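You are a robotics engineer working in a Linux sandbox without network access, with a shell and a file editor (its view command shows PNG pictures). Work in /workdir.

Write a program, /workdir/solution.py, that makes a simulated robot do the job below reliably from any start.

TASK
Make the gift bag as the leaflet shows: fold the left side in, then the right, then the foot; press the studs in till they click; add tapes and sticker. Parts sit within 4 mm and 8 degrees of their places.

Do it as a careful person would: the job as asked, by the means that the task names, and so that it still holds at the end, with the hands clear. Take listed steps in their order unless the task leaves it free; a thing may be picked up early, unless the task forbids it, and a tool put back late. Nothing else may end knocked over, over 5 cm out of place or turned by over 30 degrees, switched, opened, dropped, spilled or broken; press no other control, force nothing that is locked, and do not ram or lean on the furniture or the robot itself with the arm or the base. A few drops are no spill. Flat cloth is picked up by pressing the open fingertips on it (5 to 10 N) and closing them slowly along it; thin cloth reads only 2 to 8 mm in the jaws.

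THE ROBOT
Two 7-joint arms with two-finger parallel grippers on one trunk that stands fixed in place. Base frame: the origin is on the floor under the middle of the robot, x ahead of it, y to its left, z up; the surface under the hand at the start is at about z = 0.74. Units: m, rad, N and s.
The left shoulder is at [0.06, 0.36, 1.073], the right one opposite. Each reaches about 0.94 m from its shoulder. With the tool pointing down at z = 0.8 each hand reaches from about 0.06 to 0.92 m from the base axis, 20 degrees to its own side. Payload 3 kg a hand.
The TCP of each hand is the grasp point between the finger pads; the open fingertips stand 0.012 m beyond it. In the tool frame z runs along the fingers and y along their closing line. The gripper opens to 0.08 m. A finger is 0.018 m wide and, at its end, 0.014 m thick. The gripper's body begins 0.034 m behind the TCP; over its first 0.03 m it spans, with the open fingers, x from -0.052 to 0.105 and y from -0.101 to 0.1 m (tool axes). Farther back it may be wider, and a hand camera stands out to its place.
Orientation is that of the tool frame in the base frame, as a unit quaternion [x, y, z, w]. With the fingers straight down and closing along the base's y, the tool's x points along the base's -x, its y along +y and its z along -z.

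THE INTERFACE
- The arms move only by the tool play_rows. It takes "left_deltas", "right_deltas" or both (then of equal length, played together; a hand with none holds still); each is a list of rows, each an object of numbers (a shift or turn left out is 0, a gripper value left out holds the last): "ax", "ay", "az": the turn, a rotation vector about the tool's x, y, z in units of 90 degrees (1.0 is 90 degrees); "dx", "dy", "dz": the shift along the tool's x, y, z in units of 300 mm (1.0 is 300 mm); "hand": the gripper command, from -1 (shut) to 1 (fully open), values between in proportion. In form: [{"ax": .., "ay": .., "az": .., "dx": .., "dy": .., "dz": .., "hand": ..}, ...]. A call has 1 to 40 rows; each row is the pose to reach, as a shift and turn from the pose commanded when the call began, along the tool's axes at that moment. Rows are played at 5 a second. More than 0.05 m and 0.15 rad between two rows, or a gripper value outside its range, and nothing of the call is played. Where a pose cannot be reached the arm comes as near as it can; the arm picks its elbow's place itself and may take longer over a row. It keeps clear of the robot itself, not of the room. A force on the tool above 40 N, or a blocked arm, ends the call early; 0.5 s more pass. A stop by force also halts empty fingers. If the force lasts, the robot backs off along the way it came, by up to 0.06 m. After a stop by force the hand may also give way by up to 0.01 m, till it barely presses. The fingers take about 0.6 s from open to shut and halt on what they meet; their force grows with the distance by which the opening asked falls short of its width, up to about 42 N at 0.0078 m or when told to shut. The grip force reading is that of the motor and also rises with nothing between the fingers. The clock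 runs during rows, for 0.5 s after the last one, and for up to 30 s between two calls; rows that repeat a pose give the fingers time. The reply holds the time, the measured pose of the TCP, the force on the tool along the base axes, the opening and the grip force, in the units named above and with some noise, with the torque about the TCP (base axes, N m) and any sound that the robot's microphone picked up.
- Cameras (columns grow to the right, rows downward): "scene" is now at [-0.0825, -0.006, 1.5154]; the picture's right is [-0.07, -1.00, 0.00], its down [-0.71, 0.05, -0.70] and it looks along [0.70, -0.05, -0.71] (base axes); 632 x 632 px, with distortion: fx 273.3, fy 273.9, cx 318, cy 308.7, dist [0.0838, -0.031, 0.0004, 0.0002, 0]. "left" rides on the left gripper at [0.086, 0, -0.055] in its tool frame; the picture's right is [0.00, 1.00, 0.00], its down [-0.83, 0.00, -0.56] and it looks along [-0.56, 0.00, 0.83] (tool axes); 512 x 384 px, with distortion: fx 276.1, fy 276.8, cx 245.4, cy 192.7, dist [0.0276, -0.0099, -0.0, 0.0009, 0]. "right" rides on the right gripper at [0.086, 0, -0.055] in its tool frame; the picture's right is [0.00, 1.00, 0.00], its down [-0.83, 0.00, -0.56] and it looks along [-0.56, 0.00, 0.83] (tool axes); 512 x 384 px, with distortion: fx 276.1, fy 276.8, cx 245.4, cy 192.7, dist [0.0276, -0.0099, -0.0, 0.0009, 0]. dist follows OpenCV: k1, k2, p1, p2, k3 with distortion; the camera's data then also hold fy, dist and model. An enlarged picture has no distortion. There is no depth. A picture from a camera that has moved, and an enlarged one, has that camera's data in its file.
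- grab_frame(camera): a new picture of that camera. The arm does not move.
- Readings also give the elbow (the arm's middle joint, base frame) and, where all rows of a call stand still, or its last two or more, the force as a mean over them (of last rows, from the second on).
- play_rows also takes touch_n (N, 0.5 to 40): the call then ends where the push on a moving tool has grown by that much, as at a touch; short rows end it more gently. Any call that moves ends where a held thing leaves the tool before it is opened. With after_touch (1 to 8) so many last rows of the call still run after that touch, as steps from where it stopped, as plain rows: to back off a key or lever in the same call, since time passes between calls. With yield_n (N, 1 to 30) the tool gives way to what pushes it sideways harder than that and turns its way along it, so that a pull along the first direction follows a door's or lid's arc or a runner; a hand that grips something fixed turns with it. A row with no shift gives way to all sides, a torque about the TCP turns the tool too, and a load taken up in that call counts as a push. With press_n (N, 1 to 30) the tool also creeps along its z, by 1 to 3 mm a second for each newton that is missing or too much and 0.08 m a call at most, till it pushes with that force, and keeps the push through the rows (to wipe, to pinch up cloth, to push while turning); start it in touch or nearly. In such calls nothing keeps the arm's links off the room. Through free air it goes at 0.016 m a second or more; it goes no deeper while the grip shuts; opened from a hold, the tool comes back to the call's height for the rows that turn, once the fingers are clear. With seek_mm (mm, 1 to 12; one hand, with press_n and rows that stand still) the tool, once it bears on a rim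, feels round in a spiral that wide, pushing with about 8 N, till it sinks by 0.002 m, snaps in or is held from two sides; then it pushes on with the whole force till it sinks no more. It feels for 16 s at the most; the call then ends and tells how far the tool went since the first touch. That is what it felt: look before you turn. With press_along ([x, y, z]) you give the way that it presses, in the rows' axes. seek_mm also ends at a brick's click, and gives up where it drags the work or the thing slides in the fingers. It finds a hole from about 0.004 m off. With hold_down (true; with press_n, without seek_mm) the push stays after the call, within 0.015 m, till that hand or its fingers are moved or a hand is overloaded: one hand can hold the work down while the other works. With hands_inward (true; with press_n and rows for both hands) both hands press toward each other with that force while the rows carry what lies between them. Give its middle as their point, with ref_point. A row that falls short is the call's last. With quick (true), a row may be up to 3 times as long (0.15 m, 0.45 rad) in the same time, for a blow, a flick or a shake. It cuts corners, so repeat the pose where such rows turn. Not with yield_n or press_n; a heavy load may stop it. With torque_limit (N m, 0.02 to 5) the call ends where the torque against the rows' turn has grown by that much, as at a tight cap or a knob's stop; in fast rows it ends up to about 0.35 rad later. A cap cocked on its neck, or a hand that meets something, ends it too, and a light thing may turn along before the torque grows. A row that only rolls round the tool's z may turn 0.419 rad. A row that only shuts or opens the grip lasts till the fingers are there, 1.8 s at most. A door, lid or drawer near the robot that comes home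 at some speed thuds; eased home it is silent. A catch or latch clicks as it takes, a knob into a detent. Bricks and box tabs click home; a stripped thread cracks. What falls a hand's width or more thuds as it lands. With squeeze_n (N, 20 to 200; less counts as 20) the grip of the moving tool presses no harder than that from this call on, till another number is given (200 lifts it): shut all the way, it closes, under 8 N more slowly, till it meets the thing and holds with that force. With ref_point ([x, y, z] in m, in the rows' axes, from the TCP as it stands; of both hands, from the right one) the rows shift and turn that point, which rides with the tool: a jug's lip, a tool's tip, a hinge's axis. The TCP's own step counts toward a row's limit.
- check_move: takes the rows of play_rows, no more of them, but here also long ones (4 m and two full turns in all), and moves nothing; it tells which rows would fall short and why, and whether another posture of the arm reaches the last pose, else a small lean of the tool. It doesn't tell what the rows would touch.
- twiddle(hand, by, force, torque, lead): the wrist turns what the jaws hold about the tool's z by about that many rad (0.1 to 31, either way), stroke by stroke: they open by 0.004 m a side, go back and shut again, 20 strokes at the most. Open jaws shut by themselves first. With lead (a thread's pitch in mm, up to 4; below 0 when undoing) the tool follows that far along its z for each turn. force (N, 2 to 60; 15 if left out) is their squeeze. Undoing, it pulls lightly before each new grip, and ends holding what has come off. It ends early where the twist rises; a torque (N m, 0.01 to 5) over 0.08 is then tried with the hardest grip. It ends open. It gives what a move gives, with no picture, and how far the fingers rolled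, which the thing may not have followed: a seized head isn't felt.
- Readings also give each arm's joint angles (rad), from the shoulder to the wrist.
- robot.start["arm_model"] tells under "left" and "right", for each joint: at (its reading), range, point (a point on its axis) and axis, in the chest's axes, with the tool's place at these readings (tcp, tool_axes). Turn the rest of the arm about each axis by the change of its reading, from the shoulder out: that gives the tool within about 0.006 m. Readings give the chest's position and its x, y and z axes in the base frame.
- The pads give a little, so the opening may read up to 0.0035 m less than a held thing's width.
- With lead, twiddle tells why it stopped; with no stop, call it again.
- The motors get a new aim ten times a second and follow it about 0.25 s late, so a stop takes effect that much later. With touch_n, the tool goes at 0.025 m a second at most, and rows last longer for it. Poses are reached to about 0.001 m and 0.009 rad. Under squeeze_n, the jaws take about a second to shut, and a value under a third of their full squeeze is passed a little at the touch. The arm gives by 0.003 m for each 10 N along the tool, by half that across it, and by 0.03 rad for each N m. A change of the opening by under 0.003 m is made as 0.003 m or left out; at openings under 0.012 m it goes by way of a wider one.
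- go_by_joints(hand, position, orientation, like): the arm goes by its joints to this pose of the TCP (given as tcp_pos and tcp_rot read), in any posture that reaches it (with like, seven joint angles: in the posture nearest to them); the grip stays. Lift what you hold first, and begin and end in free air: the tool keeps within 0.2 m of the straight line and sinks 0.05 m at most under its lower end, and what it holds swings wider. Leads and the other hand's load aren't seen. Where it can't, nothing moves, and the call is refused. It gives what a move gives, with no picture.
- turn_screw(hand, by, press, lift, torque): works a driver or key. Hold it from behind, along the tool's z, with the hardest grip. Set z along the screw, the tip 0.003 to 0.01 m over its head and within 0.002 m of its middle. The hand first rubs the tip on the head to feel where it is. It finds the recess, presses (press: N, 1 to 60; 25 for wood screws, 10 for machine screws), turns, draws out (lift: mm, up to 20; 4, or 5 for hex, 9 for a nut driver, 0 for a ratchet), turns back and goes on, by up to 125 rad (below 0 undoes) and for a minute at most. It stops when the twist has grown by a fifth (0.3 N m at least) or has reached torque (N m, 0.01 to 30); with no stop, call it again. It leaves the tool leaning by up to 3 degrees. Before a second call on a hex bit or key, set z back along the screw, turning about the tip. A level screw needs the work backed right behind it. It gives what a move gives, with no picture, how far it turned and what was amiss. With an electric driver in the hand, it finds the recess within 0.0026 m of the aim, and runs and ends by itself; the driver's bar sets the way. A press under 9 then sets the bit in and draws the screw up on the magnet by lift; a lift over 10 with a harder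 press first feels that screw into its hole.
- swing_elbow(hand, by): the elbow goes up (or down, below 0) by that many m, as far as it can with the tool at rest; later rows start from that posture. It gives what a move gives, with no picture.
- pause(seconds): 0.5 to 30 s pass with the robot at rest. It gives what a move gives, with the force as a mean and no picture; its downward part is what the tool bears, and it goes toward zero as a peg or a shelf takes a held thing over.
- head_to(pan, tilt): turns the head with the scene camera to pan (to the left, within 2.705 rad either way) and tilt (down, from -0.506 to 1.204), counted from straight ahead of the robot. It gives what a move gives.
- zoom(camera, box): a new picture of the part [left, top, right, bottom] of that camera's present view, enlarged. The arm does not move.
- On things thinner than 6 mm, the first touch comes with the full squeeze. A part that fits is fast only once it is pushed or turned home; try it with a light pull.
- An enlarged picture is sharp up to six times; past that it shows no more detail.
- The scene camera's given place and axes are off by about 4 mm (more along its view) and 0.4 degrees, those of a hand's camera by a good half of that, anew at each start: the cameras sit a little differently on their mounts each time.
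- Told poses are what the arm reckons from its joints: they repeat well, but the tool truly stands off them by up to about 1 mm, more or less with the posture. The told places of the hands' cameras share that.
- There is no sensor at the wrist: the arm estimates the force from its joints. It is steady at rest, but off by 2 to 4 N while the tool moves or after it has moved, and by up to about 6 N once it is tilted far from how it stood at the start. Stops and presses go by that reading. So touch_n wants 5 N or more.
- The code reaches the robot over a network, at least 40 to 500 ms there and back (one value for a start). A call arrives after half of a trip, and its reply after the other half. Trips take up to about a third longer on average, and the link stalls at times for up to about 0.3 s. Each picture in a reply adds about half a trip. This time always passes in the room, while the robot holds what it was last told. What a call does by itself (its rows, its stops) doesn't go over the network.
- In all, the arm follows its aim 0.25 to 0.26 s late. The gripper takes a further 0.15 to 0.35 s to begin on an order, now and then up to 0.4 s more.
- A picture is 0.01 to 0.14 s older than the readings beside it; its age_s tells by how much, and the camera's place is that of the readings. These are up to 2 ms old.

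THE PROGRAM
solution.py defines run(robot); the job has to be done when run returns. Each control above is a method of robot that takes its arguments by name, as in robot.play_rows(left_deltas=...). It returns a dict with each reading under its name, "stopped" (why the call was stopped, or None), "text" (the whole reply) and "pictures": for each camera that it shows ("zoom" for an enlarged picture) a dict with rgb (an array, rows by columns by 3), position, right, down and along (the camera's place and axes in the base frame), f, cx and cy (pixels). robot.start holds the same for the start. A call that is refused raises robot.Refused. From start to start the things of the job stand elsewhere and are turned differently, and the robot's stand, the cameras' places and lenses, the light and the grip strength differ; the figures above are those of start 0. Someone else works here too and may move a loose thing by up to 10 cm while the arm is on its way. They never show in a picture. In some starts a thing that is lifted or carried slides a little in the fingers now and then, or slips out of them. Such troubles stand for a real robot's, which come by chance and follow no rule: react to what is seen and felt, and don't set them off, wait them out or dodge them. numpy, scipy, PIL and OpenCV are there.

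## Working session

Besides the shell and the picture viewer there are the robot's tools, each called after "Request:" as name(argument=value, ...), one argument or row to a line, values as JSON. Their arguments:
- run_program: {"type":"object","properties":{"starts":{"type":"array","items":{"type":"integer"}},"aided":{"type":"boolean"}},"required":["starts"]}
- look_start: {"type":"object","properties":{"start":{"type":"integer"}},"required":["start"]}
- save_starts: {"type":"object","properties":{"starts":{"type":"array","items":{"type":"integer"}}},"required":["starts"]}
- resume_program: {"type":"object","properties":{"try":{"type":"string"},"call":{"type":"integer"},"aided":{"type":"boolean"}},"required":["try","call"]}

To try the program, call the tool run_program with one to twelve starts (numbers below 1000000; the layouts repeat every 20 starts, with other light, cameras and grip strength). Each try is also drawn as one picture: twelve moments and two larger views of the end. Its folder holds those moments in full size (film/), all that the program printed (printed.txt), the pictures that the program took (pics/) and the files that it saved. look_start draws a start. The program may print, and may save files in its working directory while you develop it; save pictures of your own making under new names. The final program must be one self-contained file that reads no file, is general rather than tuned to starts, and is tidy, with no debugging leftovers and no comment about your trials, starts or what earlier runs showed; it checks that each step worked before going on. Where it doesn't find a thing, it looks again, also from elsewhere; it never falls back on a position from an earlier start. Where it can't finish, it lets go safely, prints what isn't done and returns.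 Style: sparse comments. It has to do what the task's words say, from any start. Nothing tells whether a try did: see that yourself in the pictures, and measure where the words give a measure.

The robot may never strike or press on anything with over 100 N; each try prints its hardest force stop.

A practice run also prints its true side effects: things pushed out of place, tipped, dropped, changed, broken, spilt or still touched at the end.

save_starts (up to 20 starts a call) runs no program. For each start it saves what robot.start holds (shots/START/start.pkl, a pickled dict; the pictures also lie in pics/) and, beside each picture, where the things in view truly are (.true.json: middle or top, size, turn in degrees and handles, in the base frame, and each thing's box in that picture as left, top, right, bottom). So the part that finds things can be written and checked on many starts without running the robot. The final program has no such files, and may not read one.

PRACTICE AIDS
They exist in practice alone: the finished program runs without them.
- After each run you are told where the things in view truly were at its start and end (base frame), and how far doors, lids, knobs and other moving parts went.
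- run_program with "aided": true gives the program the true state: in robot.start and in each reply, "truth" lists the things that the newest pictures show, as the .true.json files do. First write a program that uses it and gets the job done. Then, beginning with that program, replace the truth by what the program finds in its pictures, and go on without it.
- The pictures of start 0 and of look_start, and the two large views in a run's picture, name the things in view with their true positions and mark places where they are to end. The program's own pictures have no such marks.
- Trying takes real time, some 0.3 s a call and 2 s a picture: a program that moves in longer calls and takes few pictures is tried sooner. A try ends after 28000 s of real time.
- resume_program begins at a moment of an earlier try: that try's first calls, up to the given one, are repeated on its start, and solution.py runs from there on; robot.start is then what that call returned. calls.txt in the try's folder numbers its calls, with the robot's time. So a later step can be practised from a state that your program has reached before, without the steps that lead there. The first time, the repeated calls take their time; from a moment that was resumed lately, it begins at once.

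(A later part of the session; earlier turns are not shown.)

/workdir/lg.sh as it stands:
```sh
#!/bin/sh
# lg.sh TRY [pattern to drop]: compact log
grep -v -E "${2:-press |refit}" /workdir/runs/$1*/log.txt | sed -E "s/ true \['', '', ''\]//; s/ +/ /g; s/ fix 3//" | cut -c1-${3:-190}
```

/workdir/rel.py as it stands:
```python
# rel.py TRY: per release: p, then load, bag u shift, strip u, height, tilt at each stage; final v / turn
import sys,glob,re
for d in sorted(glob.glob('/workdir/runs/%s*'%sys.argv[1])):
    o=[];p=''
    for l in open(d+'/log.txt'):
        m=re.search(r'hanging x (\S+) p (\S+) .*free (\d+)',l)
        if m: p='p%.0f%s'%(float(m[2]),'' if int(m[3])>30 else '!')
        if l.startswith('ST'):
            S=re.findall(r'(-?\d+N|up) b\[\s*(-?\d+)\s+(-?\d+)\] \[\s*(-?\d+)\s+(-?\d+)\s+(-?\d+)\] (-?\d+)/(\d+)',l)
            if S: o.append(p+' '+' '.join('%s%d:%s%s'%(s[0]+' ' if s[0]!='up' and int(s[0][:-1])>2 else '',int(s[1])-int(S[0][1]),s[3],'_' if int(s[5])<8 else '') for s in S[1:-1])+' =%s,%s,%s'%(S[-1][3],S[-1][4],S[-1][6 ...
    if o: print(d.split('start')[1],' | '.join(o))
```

Request:
run_program(
  starts=[144,145,146,147,148,149,150,151,152,153,155,156],
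  aided=true,
)

```text
start 144: the program ran to its end; ended at 496 s after 327 calls; force stops 0; side effects: none; picture: runs/121_start144/film.png
truly, at the start (base frame, m): printed sheet middle [0.562, 0.043, 0.74], turned -88.0 degrees; white tape strip middle [0.464, -0.299, 0.785], turned -120.0 degrees; white tape strip middle [0.516, -0.329, 0.785], turned -120.0 degrees; purple sticker middle [0.573, -0.36, 0.786], turned -120.0 degrees; gold press stud middle [0.484, 0.315, 0.747], turned 121.0 degrees; gold press stud middle [0.643, 0.352, 0.747], turned 152.0 degrees; gold press stud middle [0.661, 0.234, 0.747], turned -44.0 degrees; printed sheet right flap middle [0.569, -0.081, 0.756], turned to 19.7 degrees (shut 180.0, open 0.0); tape strip holder middle [0.51, -0.349, 0.762], turned -120.0 degrees; stud holder middle [0.568, 0.29, 0.748], turned -90.0 degrees; printed sheet left flap middle [0.559, 0.166, 0.756], turned to 19.7 degrees (shut 180.0, open 0.0); printed sheet foot flap middle [0.435, 0.037, 0.751], turned to 32.0 degrees (shut 180.0, open 0.0); leaflet middle [0.826, -0.002, 0.873], turned -90.0 degrees
truly, at the end (base frame, m): printed sheet middle [0.56, 0.052, 0.74], turned -88.0 degrees; white tape strip middle [0.641, 0.056, 0.744], turned -88.0 degrees; white tape strip middle [0.526, 0.051, 0.744], turned -88.0 degrees; purple sticker middle [0.584, 0.053, 0.744], turned -88.0 degrees; gold press stud middle [0.471, 0.049, 0.749], turned 130.0 degrees; gold press stud middle [0.469, 0.104, 0.749], turned 154.0 degrees; gold press stud middle [0.474, -0.006, 0.749], turned 34.0 degrees; tape strip holder middle [0.51, -0.349, 0.762], turned -120.0 degrees; stud holder middle [0.568, 0.29, 0.748],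 turned -90.0 degrees
truly, parts that move: printed sheet right flap turns from 180 (shut) to 0 (open) degrees: 19.7 at the start, 19.7 to 180.3 on the way, 179.7 at the end; printed sheet left flap turns from 180 (shut) to 0 (open) degrees: 19.7 at the start, 19.7 to 180.3 on the way, 179.6 at the end; printed sheet foot flap turns from 180 (shut) to 0 (open) degrees: 32 at the start, 32 to 180.3 on the way, 179.6 at the end
The gift bag is made.

start 145: the program ran to its end; ended at 820 s after 417 calls; force stops 0; side effects: none; picture: runs/121_start145/film.png
truly, at the start (base frame, m): printed sheet middle [0.414, 0.028, 0.74], turned -110.0 degrees; white tape strip middle [0.368, -0.285, 0.785], turned -121.0 degrees; white tape strip middle [0.42, -0.316, 0.785], turned -121.0 degrees; purple sticker middle [0.477, -0.348, 0.786], turned -121.0 degrees; gold press stud middle [0.486, 0.223, 0.747], turned -7.0 degrees; gold press stud middle [0.314, 0.187, 0.747], turned -20.0 degrees; gold press stud middle [0.348, 0.225, 0.747], turned 177.0 degrees; leaflet middle [0.681, 0.124, 0.873], turned -92.0 degrees; stud holder middle [0.418, 0.29, 0.748], turned -90.0 degrees; printed sheet right flap middle [0.373, -0.089, 0.756], turned to 19.7 degrees (shut 180.0, open 0.0); printed sheet left flap middle [0.458, 0.143, 0.756], turned to 19.7 degrees (shut 180.0, open 0.0); tape strip holder middle [0.414, -0.336, 0.762], turned -121.0 degrees; printed sheet foot flap middle [0.294, 0.072, 0.751], turned to 32.0 degrees (shut 180.0, open 0.0)
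truly, at the end (base frame, m): printed sheet middle [0.445, 0.086, 0.74], turned -84.0 degrees; white tape strip middle [0.412, 0.082, 0.744], turned -84.0 degrees; white tape strip middle [0.526, 0.095, 0.744], turned -84.0 degrees; purple sticker middle [0.469, 0.088, 0.744], turned -84.0 degrees; gold press stud middle [0.351, 0.131, 0.749], turned 59.0 degrees; gold press stud middle [0.362, 0.022, 0.749], turned -39.0 degrees; gold press stud middle [0.356, 0.077, 0.749], turned -179.0 degrees; tape strip holder middle [0.414, -0.336, 0.762], turned -121.0 degrees; stud holder middle [0.418, 0.29, 0.748], turned -90.0 degrees
truly, parts that move: printed sheet right flap turns from 180 (shut) to 0 (open) degrees: 19.7 at the start, 18.8 to 180.3 on the way, 179.7 at the end; printed sheet left flap turns from 180 (shut) to 0 (open) degrees: 19.7 at the start, 19.7 to 180.3 on the way, 179.6 at the end; printed sheet foot flap turns from 180 (shut) to 0 (open) degrees: 32 at the start, 32 to 180.3 on the way, 179.6 at the end
setting stud 2: the stud has gone
The gift bag is made.

start 146: the program ran to its end; ended at 645 s after 365 calls; force stops 0; side effects: none; picture: runs/121_start146/film.png
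truly, at the start (base frame, m): printed sheet middle [0.457, -0.036, 0.74], turned -64.0 degrees; white tape strip middle [0.488, -0.333, 0.785], turned -124.0 degrees; white tape strip middle [0.538, -0.367, 0.785], turned -124.0 degrees; purple sticker middle [0.592, -0.402, 0.786], turned -124.0 degrees; gold press stud middle [0.417, 0.187, 0.747], turned -106.0 degrees; gold press stud middle [0.593, 0.283, 0.747], turned -99.0 degrees; gold press stud middle [0.425, -0.043, 0.748], turned -37.0 degrees; stud holder middle [0.468, 0.24, 0.748], turned -90.0 degrees; tape strip holder middle [0.531, -0.386, 0.762], turned -124.0 degrees; leaflet middle [0.73, -0.039, 0.873], turned -89.0 degrees; printed sheet right flap middle [0.512, -0.147, 0.756], turned to 19.7 degrees (shut 180.0, open 0.0); printed sheet left flap middle [0.404, 0.075, 0.756], turned to 19.7 degrees (shut 180.0, open 0.0); printed sheet foot flap middle [0.342, -0.092, 0.751], turned to 32.0 degrees (shut 180.0, open 0.0)
truly, at the end (base frame, m): printed sheet middle [0.488, 0.016, 0.74], turned -85.0 degrees; white tape strip middle [0.455, 0.012, 0.744], turned -85.0 degrees; white tape strip middle [0.569, 0.025, 0.744], turned -85.0 degrees; purple sticker middle [0.513, 0.018, 0.744], turned -84.0 degrees; gold press stud middle [0.394, 0.062, 0.749], turned -11.0 degrees; gold press stud middle [0.405, -0.047, 0.749], turned -94.0 degrees; gold press stud middle [0.4, 0.007, 0.749], turned -32.0 degrees; tape strip holder middle [0.531, -0.386, 0.762], turned -124.0 degrees; stud holder middle [0.468, 0.24, 0.748], turned -90.0 degrees
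truly, parts that move: printed sheet right flap turns from 180 (shut) to 0 (open) degrees: 19.7 at the start, 19.7 to 180.3 on the way, 179.7 at the end; printed sheet left flap turns from 180 (shut) to 0 (open) degrees: 19.7 at the start, 17.8 to 180.3 on the way, 179.6 at the end; printed sheet foot flap turns from 180 (shut) to 0 (open) degrees: 32 at the start, 32 to 180.3 on the way, 179.6 at the end
The gift bag is made.

start 147: the program ran to its end; ended at 883 s after 459 calls; force stops 0; side effects: none; picture: runs/121_start147/film.png
truly, at the start (base frame, m): printed sheet middle [0.399, 0.01, 0.74], turned -73.0 degrees; white tape strip middle [0.407, -0.236, 0.785], turned -95.0 degrees; white tape strip middle [0.467, -0.241, 0.785], turned -95.0 degrees; purple sticker middle [0.532, -0.244, 0.786], turned -95.0 degrees; gold press stud middle [0.427, 0.245, 0.747], turned 158.0 degrees; gold press stud middle [0.448, 0.069, 0.748], turned -63.0 degrees; gold press stud middle [0.475, 0.347, 0.747], turned -107.0 degrees; printed sheet right flap middle [0.437, -0.108, 0.756], turned to 19.7 degrees (shut 180.0, open 0.0); stud holder middle [0.418, 0.29, 0.748], turned -90.0 degrees; leaflet middle [0.682, 0.01, 0.873], turned -90.0 degrees; tape strip holder middle [0.47, -0.261, 0.762], turned -95.0 degrees; printed sheet foot flap middle [0.277, -0.027, 0.751], turned to 32.0 degrees (shut 180.0, open 0.0); printed sheet left flap middle [0.364, 0.129, 0.756], turned to 19.7 degrees (shut 180.0, open 0.0)
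truly, at the end (base frame, m): printed sheet middle [0.435, 0.061, 0.74], turned -90.0 degrees; white tape strip middle [0.515, 0.062, 0.744], turned -90.0 degrees; white tape strip middle [0.402, 0.06, 0.744], turned -90.0 degrees; purple sticker middle [0.458, 0.061, 0.744], turned -90.0 degrees; gold press stud middle [0.346, 0.116, 0.749], turned -117.0 degrees; gold press stud middle [0.346, 0.006, 0.749], turned -62.0 degrees; gold press stud middle [0.346, 0.061, 0.749], turned -107.0 degrees; stud holder middle [0.418, 0.29, 0.748], turned -90.0 degrees; tape strip holder middle [0.47, -0.261, 0.762], turned -95.0 degrees
truly, parts that move: printed sheet right flap turns from 180 (shut) to 0 (open) degrees: 19.7 at the start, 19.6 to 180.3 on the way, 179.7 at the end; printed sheet foot flap turns from 180 (shut) to 0 (open) degrees: 32 at the start, 32 to 180.3 on the way, 179.6 at the end; printed sheet left flap turns from 180 (shut) to 0 (open) degrees: 19.7 at the start, 18.9 to 180.3 on the way, 179.6 at the end
setting stud 1: stopped in row 4 (left hand): the held thing left the tool; the commanded pose is now the measured one
setting stud 2: the fingers missed the stud
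The gift bag is made.

start 148: the program ran to its end; ended at 895 s after 558 calls; force stops 0; side effects: none; picture: runs/121_start148/film.png
truly, at the start (base frame, m): printed sheet middle [0.715, 0.027, 0.74], turned 85.0 degrees; white tape strip middle [0.631, -0.319, 0.785], turned -129.0 degrees; white tape strip middle [0.678, -0.357, 0.785], turned -129.0 degrees; purple sticker middle [0.73, -0.396, 0.786], turned -129.0 degrees; gold press stud middle [0.837, 0.244, 0.747], turned 92.0 degrees; printed sheet left flap middle [0.703, -0.096, 0.756], turned to 19.5 degrees (shut 180.0, open 0.0); tape strip holder middle [0.669, -0.376, 0.762], turned -129.0 degrees; printed sheet foot flap middle [0.843, 0.016, 0.751], turned to 32.0 degrees (shut 180.0, open 0.0); printed sheet right flap middle [0.725, 0.15, 0.756], turned to 19.5 degrees (shut 180.0, open 0.0)
truly, at the end (base frame, m): printed sheet middle [0.662, -0.028, 0.74], turned -88.0 degrees; white tape strip middle [0.741, -0.025, 0.744], turned -88.0 degrees; white tape strip middle [0.626, -0.029, 0.744], turned -87.0 degrees; purple sticker middle [0.683, -0.027, 0.744], turned -87.0 degrees; gold press stud middle [0.57, 0.023, 0.749], turned -21.0 degrees; gold press stud middle [0.575, -0.087, 0.749], turned 47.0 degrees; gold press stud middle [0.573, -0.032, 0.749], turned 88.0 degrees; tape strip holder middle [0.669, -0.376, 0.762], turned -129.0 degrees
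truly, parts that move: printed sheet left flap turns from 180 (shut) to 0 (open) degrees: 19.5 at the start, 18.2 to 180.3 on the way, 179.6 at the end; printed sheet foot flap turns from 180 (shut) to 0 (open) degrees: 32 at the start, 32 to 180.3 on the way, 179.6 at the end; printed sheet right flap turns from 180 (shut) to 0 (open) degrees: 19.5 at the start, 17.9 to 180.3 on the way, 179.7 at the end
setting stud 3: the stud has gone
The gift bag is made.

start 149: the program ran to its end; ended at 785 s after 409 calls; force stops 1, the hardest at 40 N; side effects: none; picture: runs/121_start149/film.png
truly, at the start (base frame, m): printed sheet middle [0.415, -0.027, 0.74], turned -89.0 degrees; white tape strip middle [0.445, -0.32, 0.785], turned -104.0 degrees; white tape strip middle [0.504, -0.334, 0.785], turned -104.0 degrees; purple sticker middle [0.567, -0.347, 0.786], turned -104.0 degrees; gold press stud middle [0.459, -0.019, 0.748], turned -160.0 degrees; gold press stud middle [0.46, 0.029, 0.748], turned -147.0 degrees; gold press stud middle [0.331, 0.319, 0.747], turned 147.0 degrees; leaflet middle [0.678, 0.041, 0.873], turned -86.0 degrees; printed sheet left flap middle [0.414, 0.097, 0.756], turned to 19.7 degrees (shut 180.0, open 0.0); stud holder middle [0.418, 0.29, 0.748], turned -90.0 degrees; tape strip holder middle [0.504, -0.355, 0.762], turned -104.0 degrees; printed sheet right flap middle [0.419, -0.151, 0.756], turned to 19.7 degrees (shut 180.0, open 0.0); printed sheet foot flap middle [0.287, -0.029, 0.751], turned to 32.0 degrees (shut 180.0, open 0.0)
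truly, at the end (base frame, m): printed sheet middle [0.42, 0.042, 0.74], turned -88.0 degrees; white tape strip middle [0.5, 0.046, 0.744], turned -88.0 degrees; white tape strip middle [0.385, 0.042, 0.744], turned -89.0 degrees; purple sticker middle [0.442, 0.044, 0.744], turned -89.0 degrees; gold press stud middle [0.33, 0.095, 0.749], turned -78.0 degrees; gold press stud middle [0.333, -0.015, 0.749], turned -148.0 degrees; gold press stud middle [0.331, 0.04, 0.749], turned 149.0 degrees; tape strip holder middle [0.504, -0.354, 0.762], turned -104.0 degrees; stud holder middle [0.418, 0.29, 0.748], turned -90.0 degrees
truly, parts that move: printed sheet left flap turns from 180 (shut) to 0 (open) degrees: 19.7 at the start, 19.7 to 180.3 on the way, 179.6 at the end; printed sheet right flap turns from 180 (shut) to 0 (open) degrees: 19.7 at the start, 19.7 to 180.3 on the way, 179.7 at the end; printed sheet foot flap turns from 180 (shut) to 0 (open) degrees: 32 at the start, 32 to 180.3 on the way, 179.6 at the end
folding the left side: stopped in row 4 (left hand): the held thing left the tool; the commanded pose is now the measured one
setting stud 2: stopped in row 19 (left hand): the held thing left the tool; the commanded pose is now the measured one
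The gift bag is made.

start 150: the program ran to its end; ended at 672 s after 329 calls; force stops 0; side effects: none; picture: runs/121_start150/film.png
truly, at the start (base frame, m): printed sheet middle [0.393, 0.0, 0.74], turned -97.0 degrees; white tape strip middle [0.37, -0.305, 0.785], turned -98.0 degrees; white tape strip middle [0.43, -0.313, 0.785], turned -98.0 degrees; purple sticker middle [0.494, -0.32, 0.786], turned -98.0 degrees; gold press stud middle [0.249, 0.082, 0.747], turned -14.0 degrees; gold press stud middle [0.483, 0.331, 0.747], turned 76.0 degrees; gold press stud middle [0.387, 0.356, 0.747], turned -164.0 degrees; leaflet middle [0.681, 0.042, 0.873], turned -91.0 degrees; stud holder middle [0.418, 0.29, 0.748], turned -90.0 degrees; printed sheet left flap middle [0.409, 0.123, 0.756], turned to 19.7 degrees (shut 180.0, open 0.0); tape strip holder middle [0.432, -0.334, 0.762], turned -98.0 degrees; printed sheet right flap middle [0.38, -0.123, 0.756], turned to 19.7 degrees (shut 180.0, open 0.0)
truly, at the end (base frame, m): printed sheet middle [0.415, 0.038, 0.74], turned -98.0 degrees; white tape strip middle [0.494, 0.028, 0.744], turned -98.0 degrees; white tape strip middle [0.38, 0.042, 0.744], turned -98.0 degrees; purple sticker middle [0.437, 0.035, 0.744], turned -98.0 degrees; gold press stud middle [0.32, -0.004, 0.749], turned -15.0 degrees; gold press stud middle [0.335, 0.105, 0.749], turned 0.0 degrees; gold press stud middle [0.327, 0.05, 0.749], turned -172.0 degrees; tape strip holder middle [0.432, -0.334, 0.762], turned -98.0 degrees; stud holder middle [0.418, 0.29, 0.748], turned -90.0 degrees
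truly, parts that move: printed sheet left flap turns from 180 (shut) to 0 (open) degrees: 19.7 at the start, 19.7 to 180.3 on the way, 179.6 at the end; printed sheet right flap turns from 180 (shut) to 0 (open) degrees: 19.7 at the start, 19.7 to 180.3 on the way, 179.7 at the end; printed sheet foot flap turns from 180 (shut) to 0 (open) degrees: 32 at the start, 32 to 180.3 on the way, 179.6 at the end
The gift bag is made.

start 151: the program ran to its end; ended at 782 s after 414 calls; force stops 0; side effects: none; picture: runs/121_start151/film.png
truly, at the start (base frame, m): printed sheet middle [0.466, -0.095, 0.74], turned -102.0 degrees; white tape strip middle [0.346, -0.388, 0.785], turned -84.0 degrees; white tape strip middle [0.405, -0.382, 0.785], turned -84.0 degrees; purple sticker middle [0.47, -0.373, 0.786], turned -84.0 degrees; gold press stud middle [0.594, 0.294, 0.747], turned 116.0 degrees; gold press stud middle [0.583, 0.213, 0.747], turned 18.0 degrees; leaflet middle [0.72, 0.022, 0.873], turned -90.0 degrees; printed sheet left flap middle [0.492, 0.025, 0.756], turned to 19.5 degrees (shut 180.0, open 0.0); stud holder middle [0.468, 0.24, 0.748], turned -90.0 degrees; printed sheet right flap middle [0.442, -0.217, 0.756], turned to 19.5 degrees (shut 180.0, open 0.0); tape strip holder middle [0.412, -0.401, 0.762], turned -84.0 degrees; printed sheet foot flap middle [0.341, -0.069, 0.751], turned to 32.0 degrees (shut 180.0, open 0.0)
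truly, at the end (base frame, m): printed sheet middle [0.494, -0.036, 0.74], turned -92.0 degrees; white tape strip middle [0.346, -0.388, 0.785], turned -84.0 degrees; white tape strip middle [0.405, -0.382, 0.785], turned -84.0 degrees; purple sticker middle [0.47, -0.373, 0.786], turned -84.0 degrees; gold press stud middle [0.407, 0.022, 0.749], turned 112.0 degrees; gold press stud middle [0.405, -0.033, 0.749], turned 16.0 degrees; tape strip holder middle [0.412, -0.401, 0.762], turned -84.0 degrees; stud holder middle [0.468, 0.24, 0.748], turned -90.0 degrees
truly, parts that move: printed sheet left flap turns from 180 (shut) to 0 (open) degrees: 19.5 at the start, 19.5 to 180.3 on the way, 179.6 at the end; printed sheet right flap turns from 180 (shut) to 0 (open) degrees: 19.5 at the start, 19.2 to 180.3 on the way, 179.7 at the end; printed sheet foot flap turns from 180 (shut) to 0 (open) degrees: 32 at the start, 32 to 180.3 on the way, 179.6 at the end
setting stud 1: the stud has gone
setting stud 3: no loose stud is to be seen
setting stud 3: no loose stud is to be seen
setting stud 3: no loose stud is to be seen
setting stud 3: no loose stud is to be seen
setting stud 3: no loose stud is to be seen
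setting stud 3: no loose stud is to be seen
Not done: setting stud 3; laying the first tape; smoothing the first tape; laying the second tape; smoothing the second tape; laying the sticker; smoothing the sticker; leaving the bag well on the table

start 152: the program ran to its end; ended at 783 s after 428 calls; force stops 0; side effects: none; picture: runs/121_start152/film.png
truly, at the start (base frame, m): printed sheet middle [0.516, -0.017, 0.74], turned -78.0 degrees; white tape strip middle [0.398, -0.411, 0.785], turned -58.0 degrees; white tape strip middle [0.449, -0.38, 0.785], turned -58.0 degrees; purple sticker middle [0.503, -0.343, 0.786], turned -58.0 degrees; gold press stud middle [0.583, -0.006, 0.748], turned 17.0 degrees; gold press stud middle [0.47, 0.283, 0.747], turned -74.0 degrees; stud holder middle [0.518, 0.24, 0.748], turned -90.0 degrees; printed sheet left flap middle [0.492, 0.104, 0.756], turned to 19.7 degrees (shut 180.0, open 0.0); printed sheet right flap middle [0.543, -0.138, 0.756], turned to 19.7 degrees (shut 180.0, open 0.0); leaflet middle [0.783, 0.004, 0.873], turned -89.0 degrees; tape strip holder middle [0.464, -0.394, 0.762], turned -58.0 degrees; printed sheet foot flap middle [0.391, -0.044, 0.751], turned to 32.0 degrees (shut 180.0, open 0.0)
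truly, at the end (base frame, m): printed sheet middle [0.516, 0.022, 0.74], turned -90.0 degrees; white tape strip middle [0.596, 0.023, 0.744], turned -90.0 degrees; white tape strip middle [0.481, 0.022, 0.744], turned -90.0 degrees; purple sticker middle [0.54, 0.024, 0.744], turned -90.0 degrees; gold press stud middle [0.427, 0.022, 0.749], turned -42.0 degrees; gold press stud middle [0.427, -0.033, 0.749], turned 17.0 degrees; gold press stud middle [0.427, 0.077, 0.749], turned 0.0 degrees; tape strip holder middle [0.464, -0.394, 0.762], turned -58.0 degrees; stud holder middle [0.518, 0.24, 0.748], turned -90.0 degrees
truly, parts that move: printed sheet left flap turns from 180 (shut) to 0 (open) degrees: 19.7 at the start, 19.3 to 180.3 on the way, 179.6 at the end; printed sheet right flap turns from 180 (shut) to 0 (open) degrees: 19.7 at the start, 19.5 to 180.3 on the way, 179.7 at the end; printed sheet foot flap turns from 180 (shut) to 0 (open) degrees: 32 at the start, 32 to 180.3 on the way, 179.6 at the end
folding the left side: stopped in row 7 (left hand): the held thing left the tool; the commanded pose is now the measured one
The gift bag is made.

start 153: the program ran to its end; ended at 560 s after 310 calls; force stops 0; side effects: seam tape is still touched; picture: runs/121_start153/film.png
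truly, at the start (base frame, m): printed sheet middle [0.429, -0.097, 0.74], turned -98.0 degrees; white tape strip middle [0.426, -0.386, 0.785], turned -126.0 degrees; white tape strip middle [0.475, -0.422, 0.785], turned -126.0 degrees; purple sticker middle [0.529, -0.458, 0.786], turned -126.0 degrees; gold press stud middle [0.445, 0.17, 0.747], turned -78.0 degrees; gold press stud middle [0.594, -0.089, 0.747], turned 46.0 degrees; gold press stud middle [0.588, -0.131, 0.747], turned 168.0 degrees; printed sheet left flap middle [0.448, 0.025, 0.756], turned to 19.5 degrees (shut 180.0, open 0.0); stud holder middle [0.452, 0.202, 0.748], turned -126.0 degrees; tape strip holder middle [0.467, -0.441, 0.762], turned -126.0 degrees; printed sheet foot flap middle [0.303, -0.08, 0.751], turned to 32.0 degrees (shut 180.0, open 0.0); printed sheet right flap middle [0.414, -0.22, 0.756], turned to 19.5 degrees (shut 180.0, open 0.0); leaflet middle [0.73, -0.129, 0.873], turned -91.0 degrees
truly, at the end (base frame, m): printed sheet middle [0.441, -0.02, 0.74], turned -96.0 degrees; white tape strip middle [0.43, -0.461, 1.081], turned -63.0 degrees; white tape strip middle [0.406, -0.016, 0.744], turned -96.0 degrees; purple sticker middle [0.529, -0.458, 0.785], turned -126.0 degrees; gold press stud middle [0.353, -0.011, 0.749], turned -136.0 degrees; gold press stud middle [0.358, 0.044, 0.749], turned 39.0 degrees; gold press stud middle [0.347, -0.066, 0.749], turned 163.0 degrees; tape strip holder middle [0.467, -0.441, 0.762], turned -126.0 degrees; stud holder middle [0.452, 0.202, 0.748], turned -126.0 degrees
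truly, parts that move: printed sheet left flap turns from 180 (shut) to 0 (open) degrees: 19.5 at the start, 19.5 to 180.3 on the way, 179.6 at the end; printed sheet foot flap turns from 180 (shut) to 0 (open) degrees: 32 at the start, 32 to 180.3 on the way, 179.6 at the end; printed sheet right flap turns from 180 (shut) to 0 (open) degrees: 19.5 at the start, 19.5 to 180.3 on the way, 179.7 at the end
smoothing the second tape: the second tape isn't on the bag
smoothing the second tape: the second tape isn't on the bag
smoothing the second tape: the second tape isn't on the bag
smoothing the second tape: the second tape isn't on the bag
smoothing the second tape: the second tape isn't on the bag
smoothing the second tape: the second tape isn't on the bag
Not done: smoothing the second tape; laying the sticker; smoothing the sticker; leaving the bag well on the table

start 155: the program ran to its end; ended at 596 s after 368 calls; force stops 0; side effects: none; picture: runs/121_start155/film.png
truly, at the start (base frame, m): printed sheet middle [0.393, 0.078, 0.74], turned -95.0 degrees; white tape strip middle [0.325, -0.299, 0.785], turned -56.0 degrees; white tape strip middle [0.375, -0.265, 0.785], turned -56.0 degrees; purple sticker middle [0.427, -0.227, 0.786], turned -56.0 degrees; gold press stud middle [0.391, 0.353, 0.747], turned 132.0 degrees; gold press stud middle [0.444, 0.123, 0.748], turned -94.0 degrees; gold press stud middle [0.525, 0.309, 0.747], turned -136.0 degrees; leaflet middle [0.651, 0.035, 0.873], turned -86.0 degrees; stud holder middle [0.418, 0.29, 0.748], turned -90.0 degrees; printed sheet left flap middle [0.404, 0.201, 0.756], turned to 19.5 degrees (shut 180.0, open 0.0); printed sheet right flap middle [0.385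, -0.046, 0.756], turned to 19.5 degrees (shut 180.0, open 0.0)
truly, at the end (base frame, m): printed sheet middle [0.399, 0.037, 0.74], turned -95.0 degrees; white tape strip middle [0.481, 0.031, 0.744], turned -96.0 degrees; white tape strip middle [0.365, 0.041, 0.744], turned -96.0 degrees; purple sticker middle [0.425, 0.035, 0.744], turned -96.0 degrees; gold press stud middle [0.31, 0.046, 0.749], turned 126.0 degrees; gold press stud middle [0.305, -0.009, 0.749], turned -107.0 degrees; gold press stud middle [0.315, 0.1, 0.749], turned -136.0 degrees; tape strip holder middle [0.39, -0.279, 0.762], turned -56.0 degrees; stud holder middle [0.418, 0.29, 0.748], turned -90.0 degrees
truly, parts that move: printed sheet left flap turns from 180 (shut) to 0 (open) degrees: 19.5 at the start, 18.6 to 180.3 on the way, 179.6 at the end; printed sheet right flap turns from 180 (shut) to 0 (open) degrees: 19.5 at the start, 19.5 to 180.3 on the way, 179.7 at the end; printed sheet foot flap turns from 180 (shut) to 0 (open) degrees: 32 at the start, 32 to 180.3 on the way, 179.6 at the end
The gift bag is made.

start 156: the program ran to its end; ended at 587 s after 357 calls; force stops 0; side effects: none; picture: runs/121_start156/film.png
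truly, at the start (base frame, m): printed sheet middle [0.394, -0.025, 0.74], turned -93.0 degrees; white tape strip middle [0.33, -0.246, 0.785], turned -89.0 degrees; white tape strip middle [0.39, -0.245, 0.785], turned -89.0 degrees; purple sticker middle [0.455, -0.241, 0.786], turned -89.0 degrees; gold press stud middle [0.555, -0.029, 0.747], turned -130.0 degrees; gold press stud middle [0.388, -0.008, 0.748], turned 22.0 degrees; tape strip holder middle [0.396, -0.264, 0.762], turned -89.0 degrees; leaflet middle [0.683, -0.013, 0.873], turned -91.0 degrees; printed sheet right flap middle [0.39, -0.149, 0.756], turned to 19.7 degrees (shut 180.0, open 0.0); stud holder middle [0.418, 0.24, 0.748], turned -90.0 degrees; printed sheet left flap middle [0.401, 0.098, 0.756], turned to 19.7 degrees (shut 180.0, open 0.0)
truly, at the end (base frame, m): printed sheet middle [0.409, 0.029, 0.74], turned -94.0 degrees; white tape strip middle [0.488, 0.024, 0.744], turned -94.0 degrees; white tape strip middle [0.373, 0.033, 0.744], turned -94.0 degrees; purple sticker middle [0.432, 0.028, 0.744], turned -94.0 degrees; gold press stud middle [0.324, 0.09, 0.749], turned -34.0 degrees; gold press stud middle [0.32, 0.036, 0.749], turned -134.0 degrees; gold press stud middle [0.316, -0.019, 0.749], turned 20.0 degrees; tape strip holder middle [0.396, -0.264, 0.762], turned -89.0 degrees; stud holder middle [0.418, 0.24, 0.748], turned -90.0 degrees
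truly, parts that move: printed sheet right flap turns from 180 (shut) to 0 (open) degrees: 19.7 at the start, 19.7 to 180.3 on the way, 179.7 at the end; printed sheet left flap turns from 180 (shut) to 0 (open) degrees: 19.7 at the start, 19.7 to 180.3 on the way, 179.6 at the end; printed sheet foot flap turns from 180 (shut) to 0 (open) degrees: 32 at the start, 32 to 180.3 on the way, 179.6 at the end
The gift bag is made.
```

```bash
cd /workdir; ./lg.sh 121_start151 'press |refit|free_shift' 170 | sed -n 1,75p
```

```text
 0 0 >attempt finding the sheet
 4 4 survey S(0.462 -0.086 -102) err [-3.9 8.6 -0. ] 0.5 ang [28. 22. 35.] true ['', '19.5', ''] studs [[342, 108], [579, 218], [590, 299]]
 18 28 calibrate S(0.466 -0.095 -102) err [ 0. -0.1 -0. ] 0.2 ang [20. 20. 32.] true ['19.5', '19.5', '32.0'] mounts {'left': [1.53, 1.98, -6.61, 2.04, -0.44, 0.96], 'rig
 18 28 >attempt folding the left side
 20 32 survey S(0.466 -0.095 -102) err [-0.3 -0.2 -0. ] 0.2 ang [20. 20. 33.] true ['', '19.5', ''] studs [[345, 102], [583, 211], [596, 292]]
 20 32 >drag [ 0. 30. 0.]
 33 53 survey S(0.468 -0.066 -102) err [-0.4 0. -0. ] 0.3 ang [20. 20. 33.] studs [[345, 102], [583, 211], [595, 293]]
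 39 69 survey S(0.483 -0.082 -91) err [-0.1 -0. -0. ] -0.0 ang [20. 19. 33.] true ['', '19.2', ''] studs [[345, 102], [595, 292], [583, 211]]
 39 69 >fold 0
 66 105 survey S(0.484 -0.082 -91) err [ 0.1 0.1 -0.1] -0.1 ang [172. 19. 33.] true ['', '19.2', ''] studs [[345, 102], [583, 211], [595, 293]]
 66 105 >attempt folding the right side
 67 105 survey S(0.484 -0.082 -91) err [ 0.1 -0.2 -0.1] -0.1 ang [173. 19. 32.] true ['', '19.2', ''] studs [[345, 102], [583, 211], [595, 293]]
 67 105 >fold 1
 67 105 >drag [10. 40. 0.]
 80 128 survey S(0.496 -0.039 -91) err [-0.1 0.2 -0.1] -0.1 ang [174. 19. 32.] studs [[345, 102], [583, 211], [596, 292]]
 108 166 survey S(0.496 -0.038 -91) err [ 0.3 -0.3 -0. ] 0.2 ang [175. 174. 31.] studs [[345, 102], [595, 292], [583, 211]]
 108 166 >attempt folding the foot
 109 166 survey S(0.496 -0.038 -91) err [ 0.3 -0.3 -0. ] 0.1 ang [175. 174. 31.] studs [[345, 102], [595, 293], [583, 211]]
 109 166 >fold 2
 138 209 survey S(0.499 -0.039 -91) err [ 3.8 -0.3 0. ] 0.2 ang [180. 180. 70.] studs [[345, 102], [595, 292], [583, 211]]
 142 218 >attempt setting stud 1
 146 225 examine at [344.8 102.8 749. ] tilt 0 az 0 err [-0.2 -0.2 -0. ] true tilt 0
 146 225 grasp_plan yaw 0 pitch 0 at [0. 0. 8.] room 0.0439
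 148 228 >recover 
 153 235 survey S(0.498 -0.039 -91) err [ 2.6 -0.2 0. ] 0.3 ang [180. 180. 166.] studs [[583, 211], [595, 293]]
 157 242 examine at [582.7 213.3 749. ] tilt 0 az 0 err [-0.3 0.3 -0. ] true tilt 0
 157 242 grasp_plan yaw 0 pitch 0 at [0. 0. 8.] room 0.0241
 163 251 pick left w 0.0124
 164 256 carry [-0.5 0. -0.7]
 166 256 >push_home 
 ! 170 ['heard: snap'] None
 171 262 push_home True
 173 265 >attempt setting stud 2
 177 271 examine at [593.5 294.2 749. ] tilt 0 az 0 err [-0.5 0.2 -0. ] true tilt 0
 177 271 grasp_plan yaw 0 pitch 0 at [0. 0. 4.5] room 0.0140
 183 279 pick left w 0.0128
 184 284 carry [-2.1 0. -0.8]
IN [ 1 0 12]/0 4N -> [ 0 1 10]/0 -2N
 193 291 >push_home 
 ! 196 ['heard: snap'] None
 197 296 push_home True
 198 297 >attempt setting stud 3
 201 301 survey S(0.496 -0.037 -92) err [ 2.5 -0.8 0.1] 0.1 ang [180. 180. 180.] studs []
 232 376 >recover 
 236 381 survey S(0.496 -0.037 -92) err [ 2.4 -0.6 0.1] 0.1 ang [180. 180. 180.] studs []
 238 381 survey S(0.496 -0.037 -92) err [ 2.4 -0.7 0.1] 0.0 ang [180. 180. 180.] studs []
 272 460 >recover 
 275 464 survey S(0.496 -0.037 -92) err [ 2.4 -0.7 0.1] 0.1 ang [180. 180. 180.] studs []
 277 464 survey S(0.496 -0.037 -92) err [ 2.4 -0.7 0.1] 0.1 ang [180. 180. 180.] studs []
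 307 539 >recover 
 310 544 survey S(0.497 -0.037 -92) err [ 2.7 -0.8 0.1] 0.1 ang [180. 180. 180.] studs []
 312 544 survey S(0.497 -0.037 -92) err [ 2.5 -0.7 0.1] 0.1 ang [180. 180. 180.] studs []
 342 618 >recover 
 346 624 survey S(0.497 -0.037 -92) err [ 2.5 -0.8 0.1] 0.1 ang [180. 180. 180.] studs []
 348 624 survey S(0.496 -0.037 -92) err [ 2.5 -0.8 0.1] 0.0 ang [180. 180. 180.] studs []
 378 699 >recover 
 381 703 survey S(0.497 -0.037 -92) err [ 2.6 -0.9 0.1] 0.1 ang [180. 180. 180.] studs []
 383 703 survey S(0.496 -0.037 -92) err [ 2.5 -0.7 0. ] 0.1 ang [180. 180. 180.] studs []
 413 778 >attempt getting clear
 413 778 >recover 
```

```bash
cd /workdir && grep -E "hanging|landing|^ST|peel|label_err" runs/121_start153/log.txt | cut -c1-420; python3 rel.py 121 | cut -c1-220
```

```text
 211   361  peel w 0.0000
 216   372  hanging x -1.3 p 2.8 skew 0.9 free 40
 221   383  landing_miss -0.0  b[1 0] [12 -2 25] 0/45 |
 226   388  landing_miss -4.9  b[-5  0] [ 9 -1 17] 0/12 |
ST 3N b[ 1 -1] [ 9  0 18] 0/16 | 3N b[-5  0] [ 9 -1 17] 0/12 | 12N b[-10   1] [11 -1 15] 0/12 | 11N b[-8  1] [1 0 6] 0/8 | up b[-9  0] [1 0 4] 0/0 |
 236   402  label_error seen [  0.2 -36.5] 0.0 true [(array([  0.5, -35.4,   4. ]), 0.0)]
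 249   439  peel w 0.0000
 254   449  hanging x -1.6 p 3.1 skew 0.9 free 40
 259   461  landing_miss -0.0  b[ 0 -1] [12 -1 25] 0/45 |
 264   466  landing_miss -5.0  b[-3 -1] [ 8  0 17] 0/12 |
ST 1N b[ 0 -1] [ 9 -2 17] 0/15 | 1N b[-3 -1] [ 8  0 17] 0/12 | 12N b[-4  3] [ 9 -1 15] 0/14 | 9N b[-7  2] [-14   2  20] 4/33 | up b[-7  0] [-39   8  52] 178/95 |
 276   485  label_error  true []
 283   500  label_error  true []
 289   513  label_error  true []
 296   528  label_error  true []
 302   541  label_error  true []
 309   556  label_error  true []
144 p2 -6:8 9N -10:10 10N -8:0_ =0,1,0 | p1 -6:8 10N -6:9 10N -3:0_ =0,1,0 | p2 0:3 12N 4:1_ 8N 6:0_ =0,1,0
145 p2 -5:8 8N -5:11 8N -3:1 =1,2,0 | p3 -6:7 10N -7:8 8N -5:-1_ =-2,3,0 | p3 1:3 11N 3:1_ 9N 6:1_ =1,1,0
146 p2 1:5 12N 0:5 10N 2:0_ =0,1,0 | p2 -3:7 11N -5:8 9N -8:-2_ =-2,1,0 | p2 0:4 11N -1:4 12N 1:0_ =0,2,0
147 p1 -1:5 10N -3:7 12N -2:0_ =0,2,-1 | p2 0:5 11N -1:6 8N 0:-1_ =-1,0,0 | p3 0:4 11N -1:4 11N 1:0_ =-1,0,0
148 p3 0:5 8N -1:5 6N 1:0 =-1,0,1 | p3 0:4 5N -1:5 7N 1:-1_ =-1,0,1 | p2 -1:4 6N 1:2 7N 3:0_ =0,-1,1
149 p1 -6:7 8N -9:9 8N -8:0_ =-1,0,-1 | p2 -6:7 10N -8:8 9N -8:-2_ =-2,0,0 | p1 0:3 9N -3:5 8N -2:0_ =0,-1,-1
150 p1 -1:6 15N -1:7 14N 1:1 =1,-1,0 | p1 3N 0:5 13N -1:6 13N 1:1 =0,0,0 | p2 0:4 14N -4:5 12N -3:1_ =-1,-1,0
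152 p2 0:5 11N -1:5 9N 1:0_ =-1,-1,0 | p3 -6:7 11N -8:8 9N -6:-1_ =-1,-1,0 | p4 3N -6:4 10N -7:6 7N -5:-3_ =-2,1,0
153 p3 3N -6:9 12N -11:11 11N -9:1_ =1,0,0 | p3 -3:8 12N -4:9 9N -7:-14 =-39,8,178
155 p1 -1:5 11N -3:6 11N -2:0_ =0,1,0 | p3 -7:7 13N -7:8 13N -4:-1_ =-2,2,0 | p3 0:3 8N 0:4 9N 1:1_ =1,3,-1
156 p3 1:4 13N -1:6 10N 1:-1 =-2,-1,0 | p2 0:4 11N 0:6 9N 1:0 =-1,-1,0 | p5 0:3 10N 2:-1_ 8N 4:-1_ =-1,0,0
```

```bash
cd /workdir && ls runs/121_start151 runs/121_start151/pics | head -60; sed -n 140,156p runs/121_start151/calls.txt | cut -c1-160
```

```text
runs/121_start151:
calls.txt
film
film.png
log.txt
pics
printed.txt
solution.py
states.txt

runs/121_start151/pics:
000_left.json
000_left.png
000_right.json
000_right.png
000_scene.json
000_scene.png
003_scene.json
003_scene.png
004_zoom.json
004_zoom.png
005_zoom.json
005_zoom.png
008_left.json
008_left.png
010_left.json
010_left.png
013_left.json
013_left.png
017_right.json
017_right.png
019_right.json
019_right.png
022_right.json
022_right.png
024_zoom.json
024_zoom.png
027_right.json
027_right.png
040_zoom.json
040_zoom.png
048_zoom.json
048_zoom.png
051_right.json
051_right.png
052_left.json
052_left.png
060_left.json
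060_left.png
081_zoom.json
081_zoom.png
082_zoom.json
082_zoom.png
085_right.json
085_right.png
098_zoom.json
098_zoom.png
100_left.json
100_left.png
101_right.json
140 214.5 s grab_frame
141 218.2 s play_rows
142 218.2 s grab_frame
143 221.8 s play_rows
144 221.8 s zoom
145 224.9 s play_rows
146 224.9 s zoom
147 228.1 s play_rows
148 228.2 s grab_frame
149 229.8 s play_rows
150 233.1 s play_rows
151 234.7 s go_by_joints
152 234.8 s zoom
153 236.2 s zoom
154 239.3 s play_rows
155 239.4 s zoom
156 242.4 s play_rows
```

View /workdir/runs/121_start151/film.png

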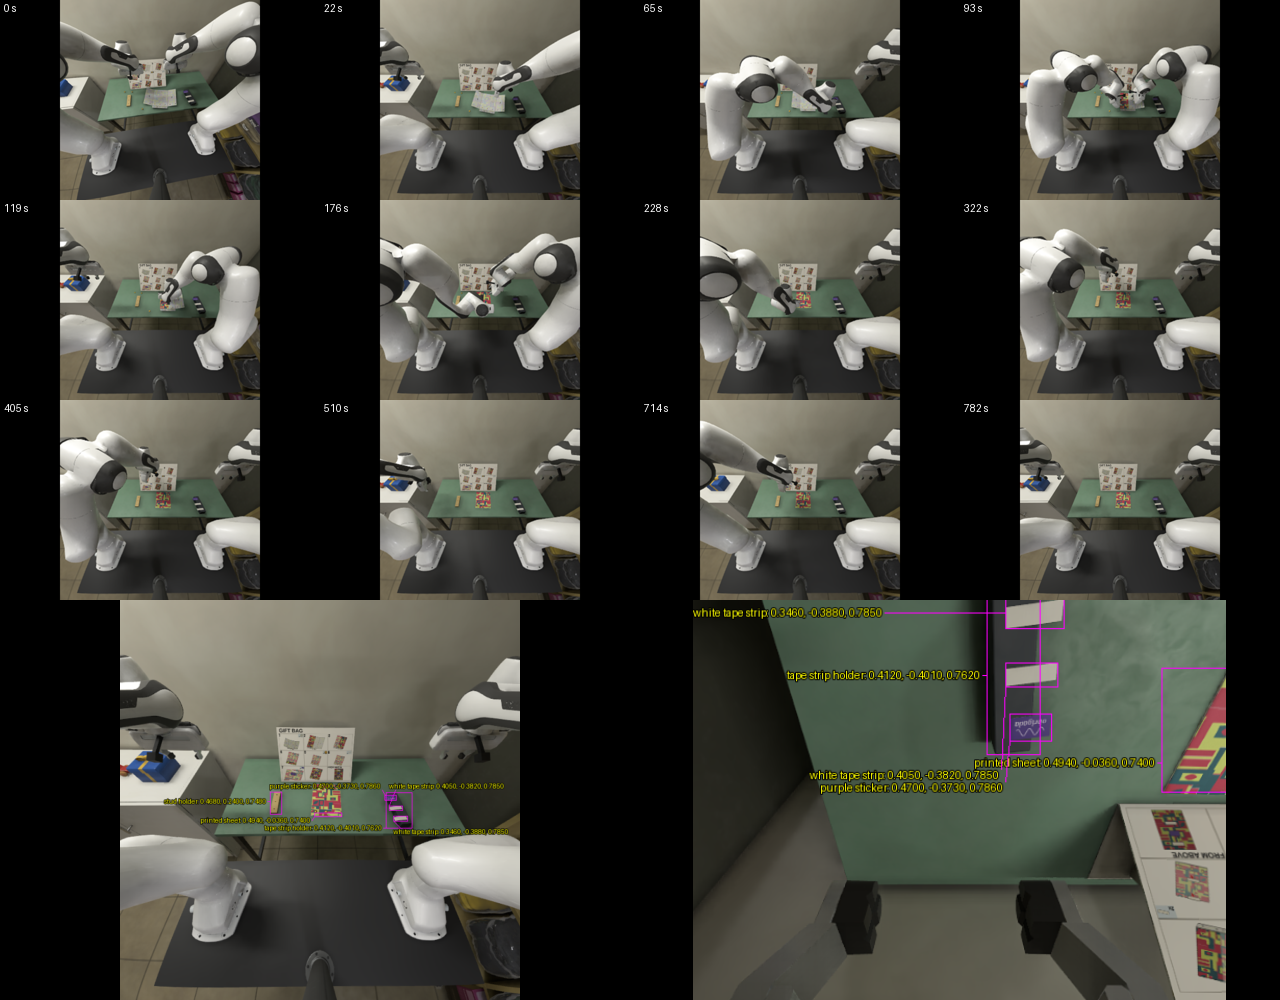

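```bash
cd /workdir && ls runs/121_start151/pics/*.png | sed -n 27,50p | xargs -n1 basename | tr '\n' ' '; sed -n 1,200p mont.py | head -20
```

```text
130_zoom.png 131_zoom.png 134_right.png 135_left.png 144_left.png 163_zoom.png 166_left.png 168_left.png 170_zoom.png 172_zoom.png 175_left.png 179_zoom.png 180_zoom.png 182_zoom.png 185_zoom.png 187_left.png 194_left.png 195_left.png 204_zoom.png 207_zoom.png 209_left.png 215_left.png 216_left.png 219_left.png import sys,cv2,numpy as np
def mont(files,out,cols=2,w=None):
    ims=[cv2.imread(f) if isinstance(f,str) else f for f in files]
    if w: ims=[cv2.resize(i,(w,int(i.shape[0]*w/i.shape[1])),interpolation=cv2.INTER_AREA if w<i.shape[1] else cv2.INTER_CUBIC) for i in ims]
    H=max(i.shape[0] for i in ims);W=max(i.shape[1] for i in ims)
    rows=(len(ims)+cols-1)//cols
    o=np.zeros((rows*H,cols*W,3),np.uint8)
    for k,i in enumerate(ims):
        o[k//cols*H:k//cols*H+i.shape[0],k%cols*W:k%cols*W+i.shape[1]]=i
    cv2.imwrite(out,o)
if __name__=='__main__':
    mont(sys.argv[4:],sys.argv[1],int(sys.argv[2]),int(sys.argv[3]) or None)
```

```bash
cd /workdir && P=runs/121_start151/pics; python3 mont.py /tmp/a.png 2 620 $P/172_zoom.png $P/175_left.png $P/179_zoom.png $P/180_zoom.png
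```

```text
(no output)
```

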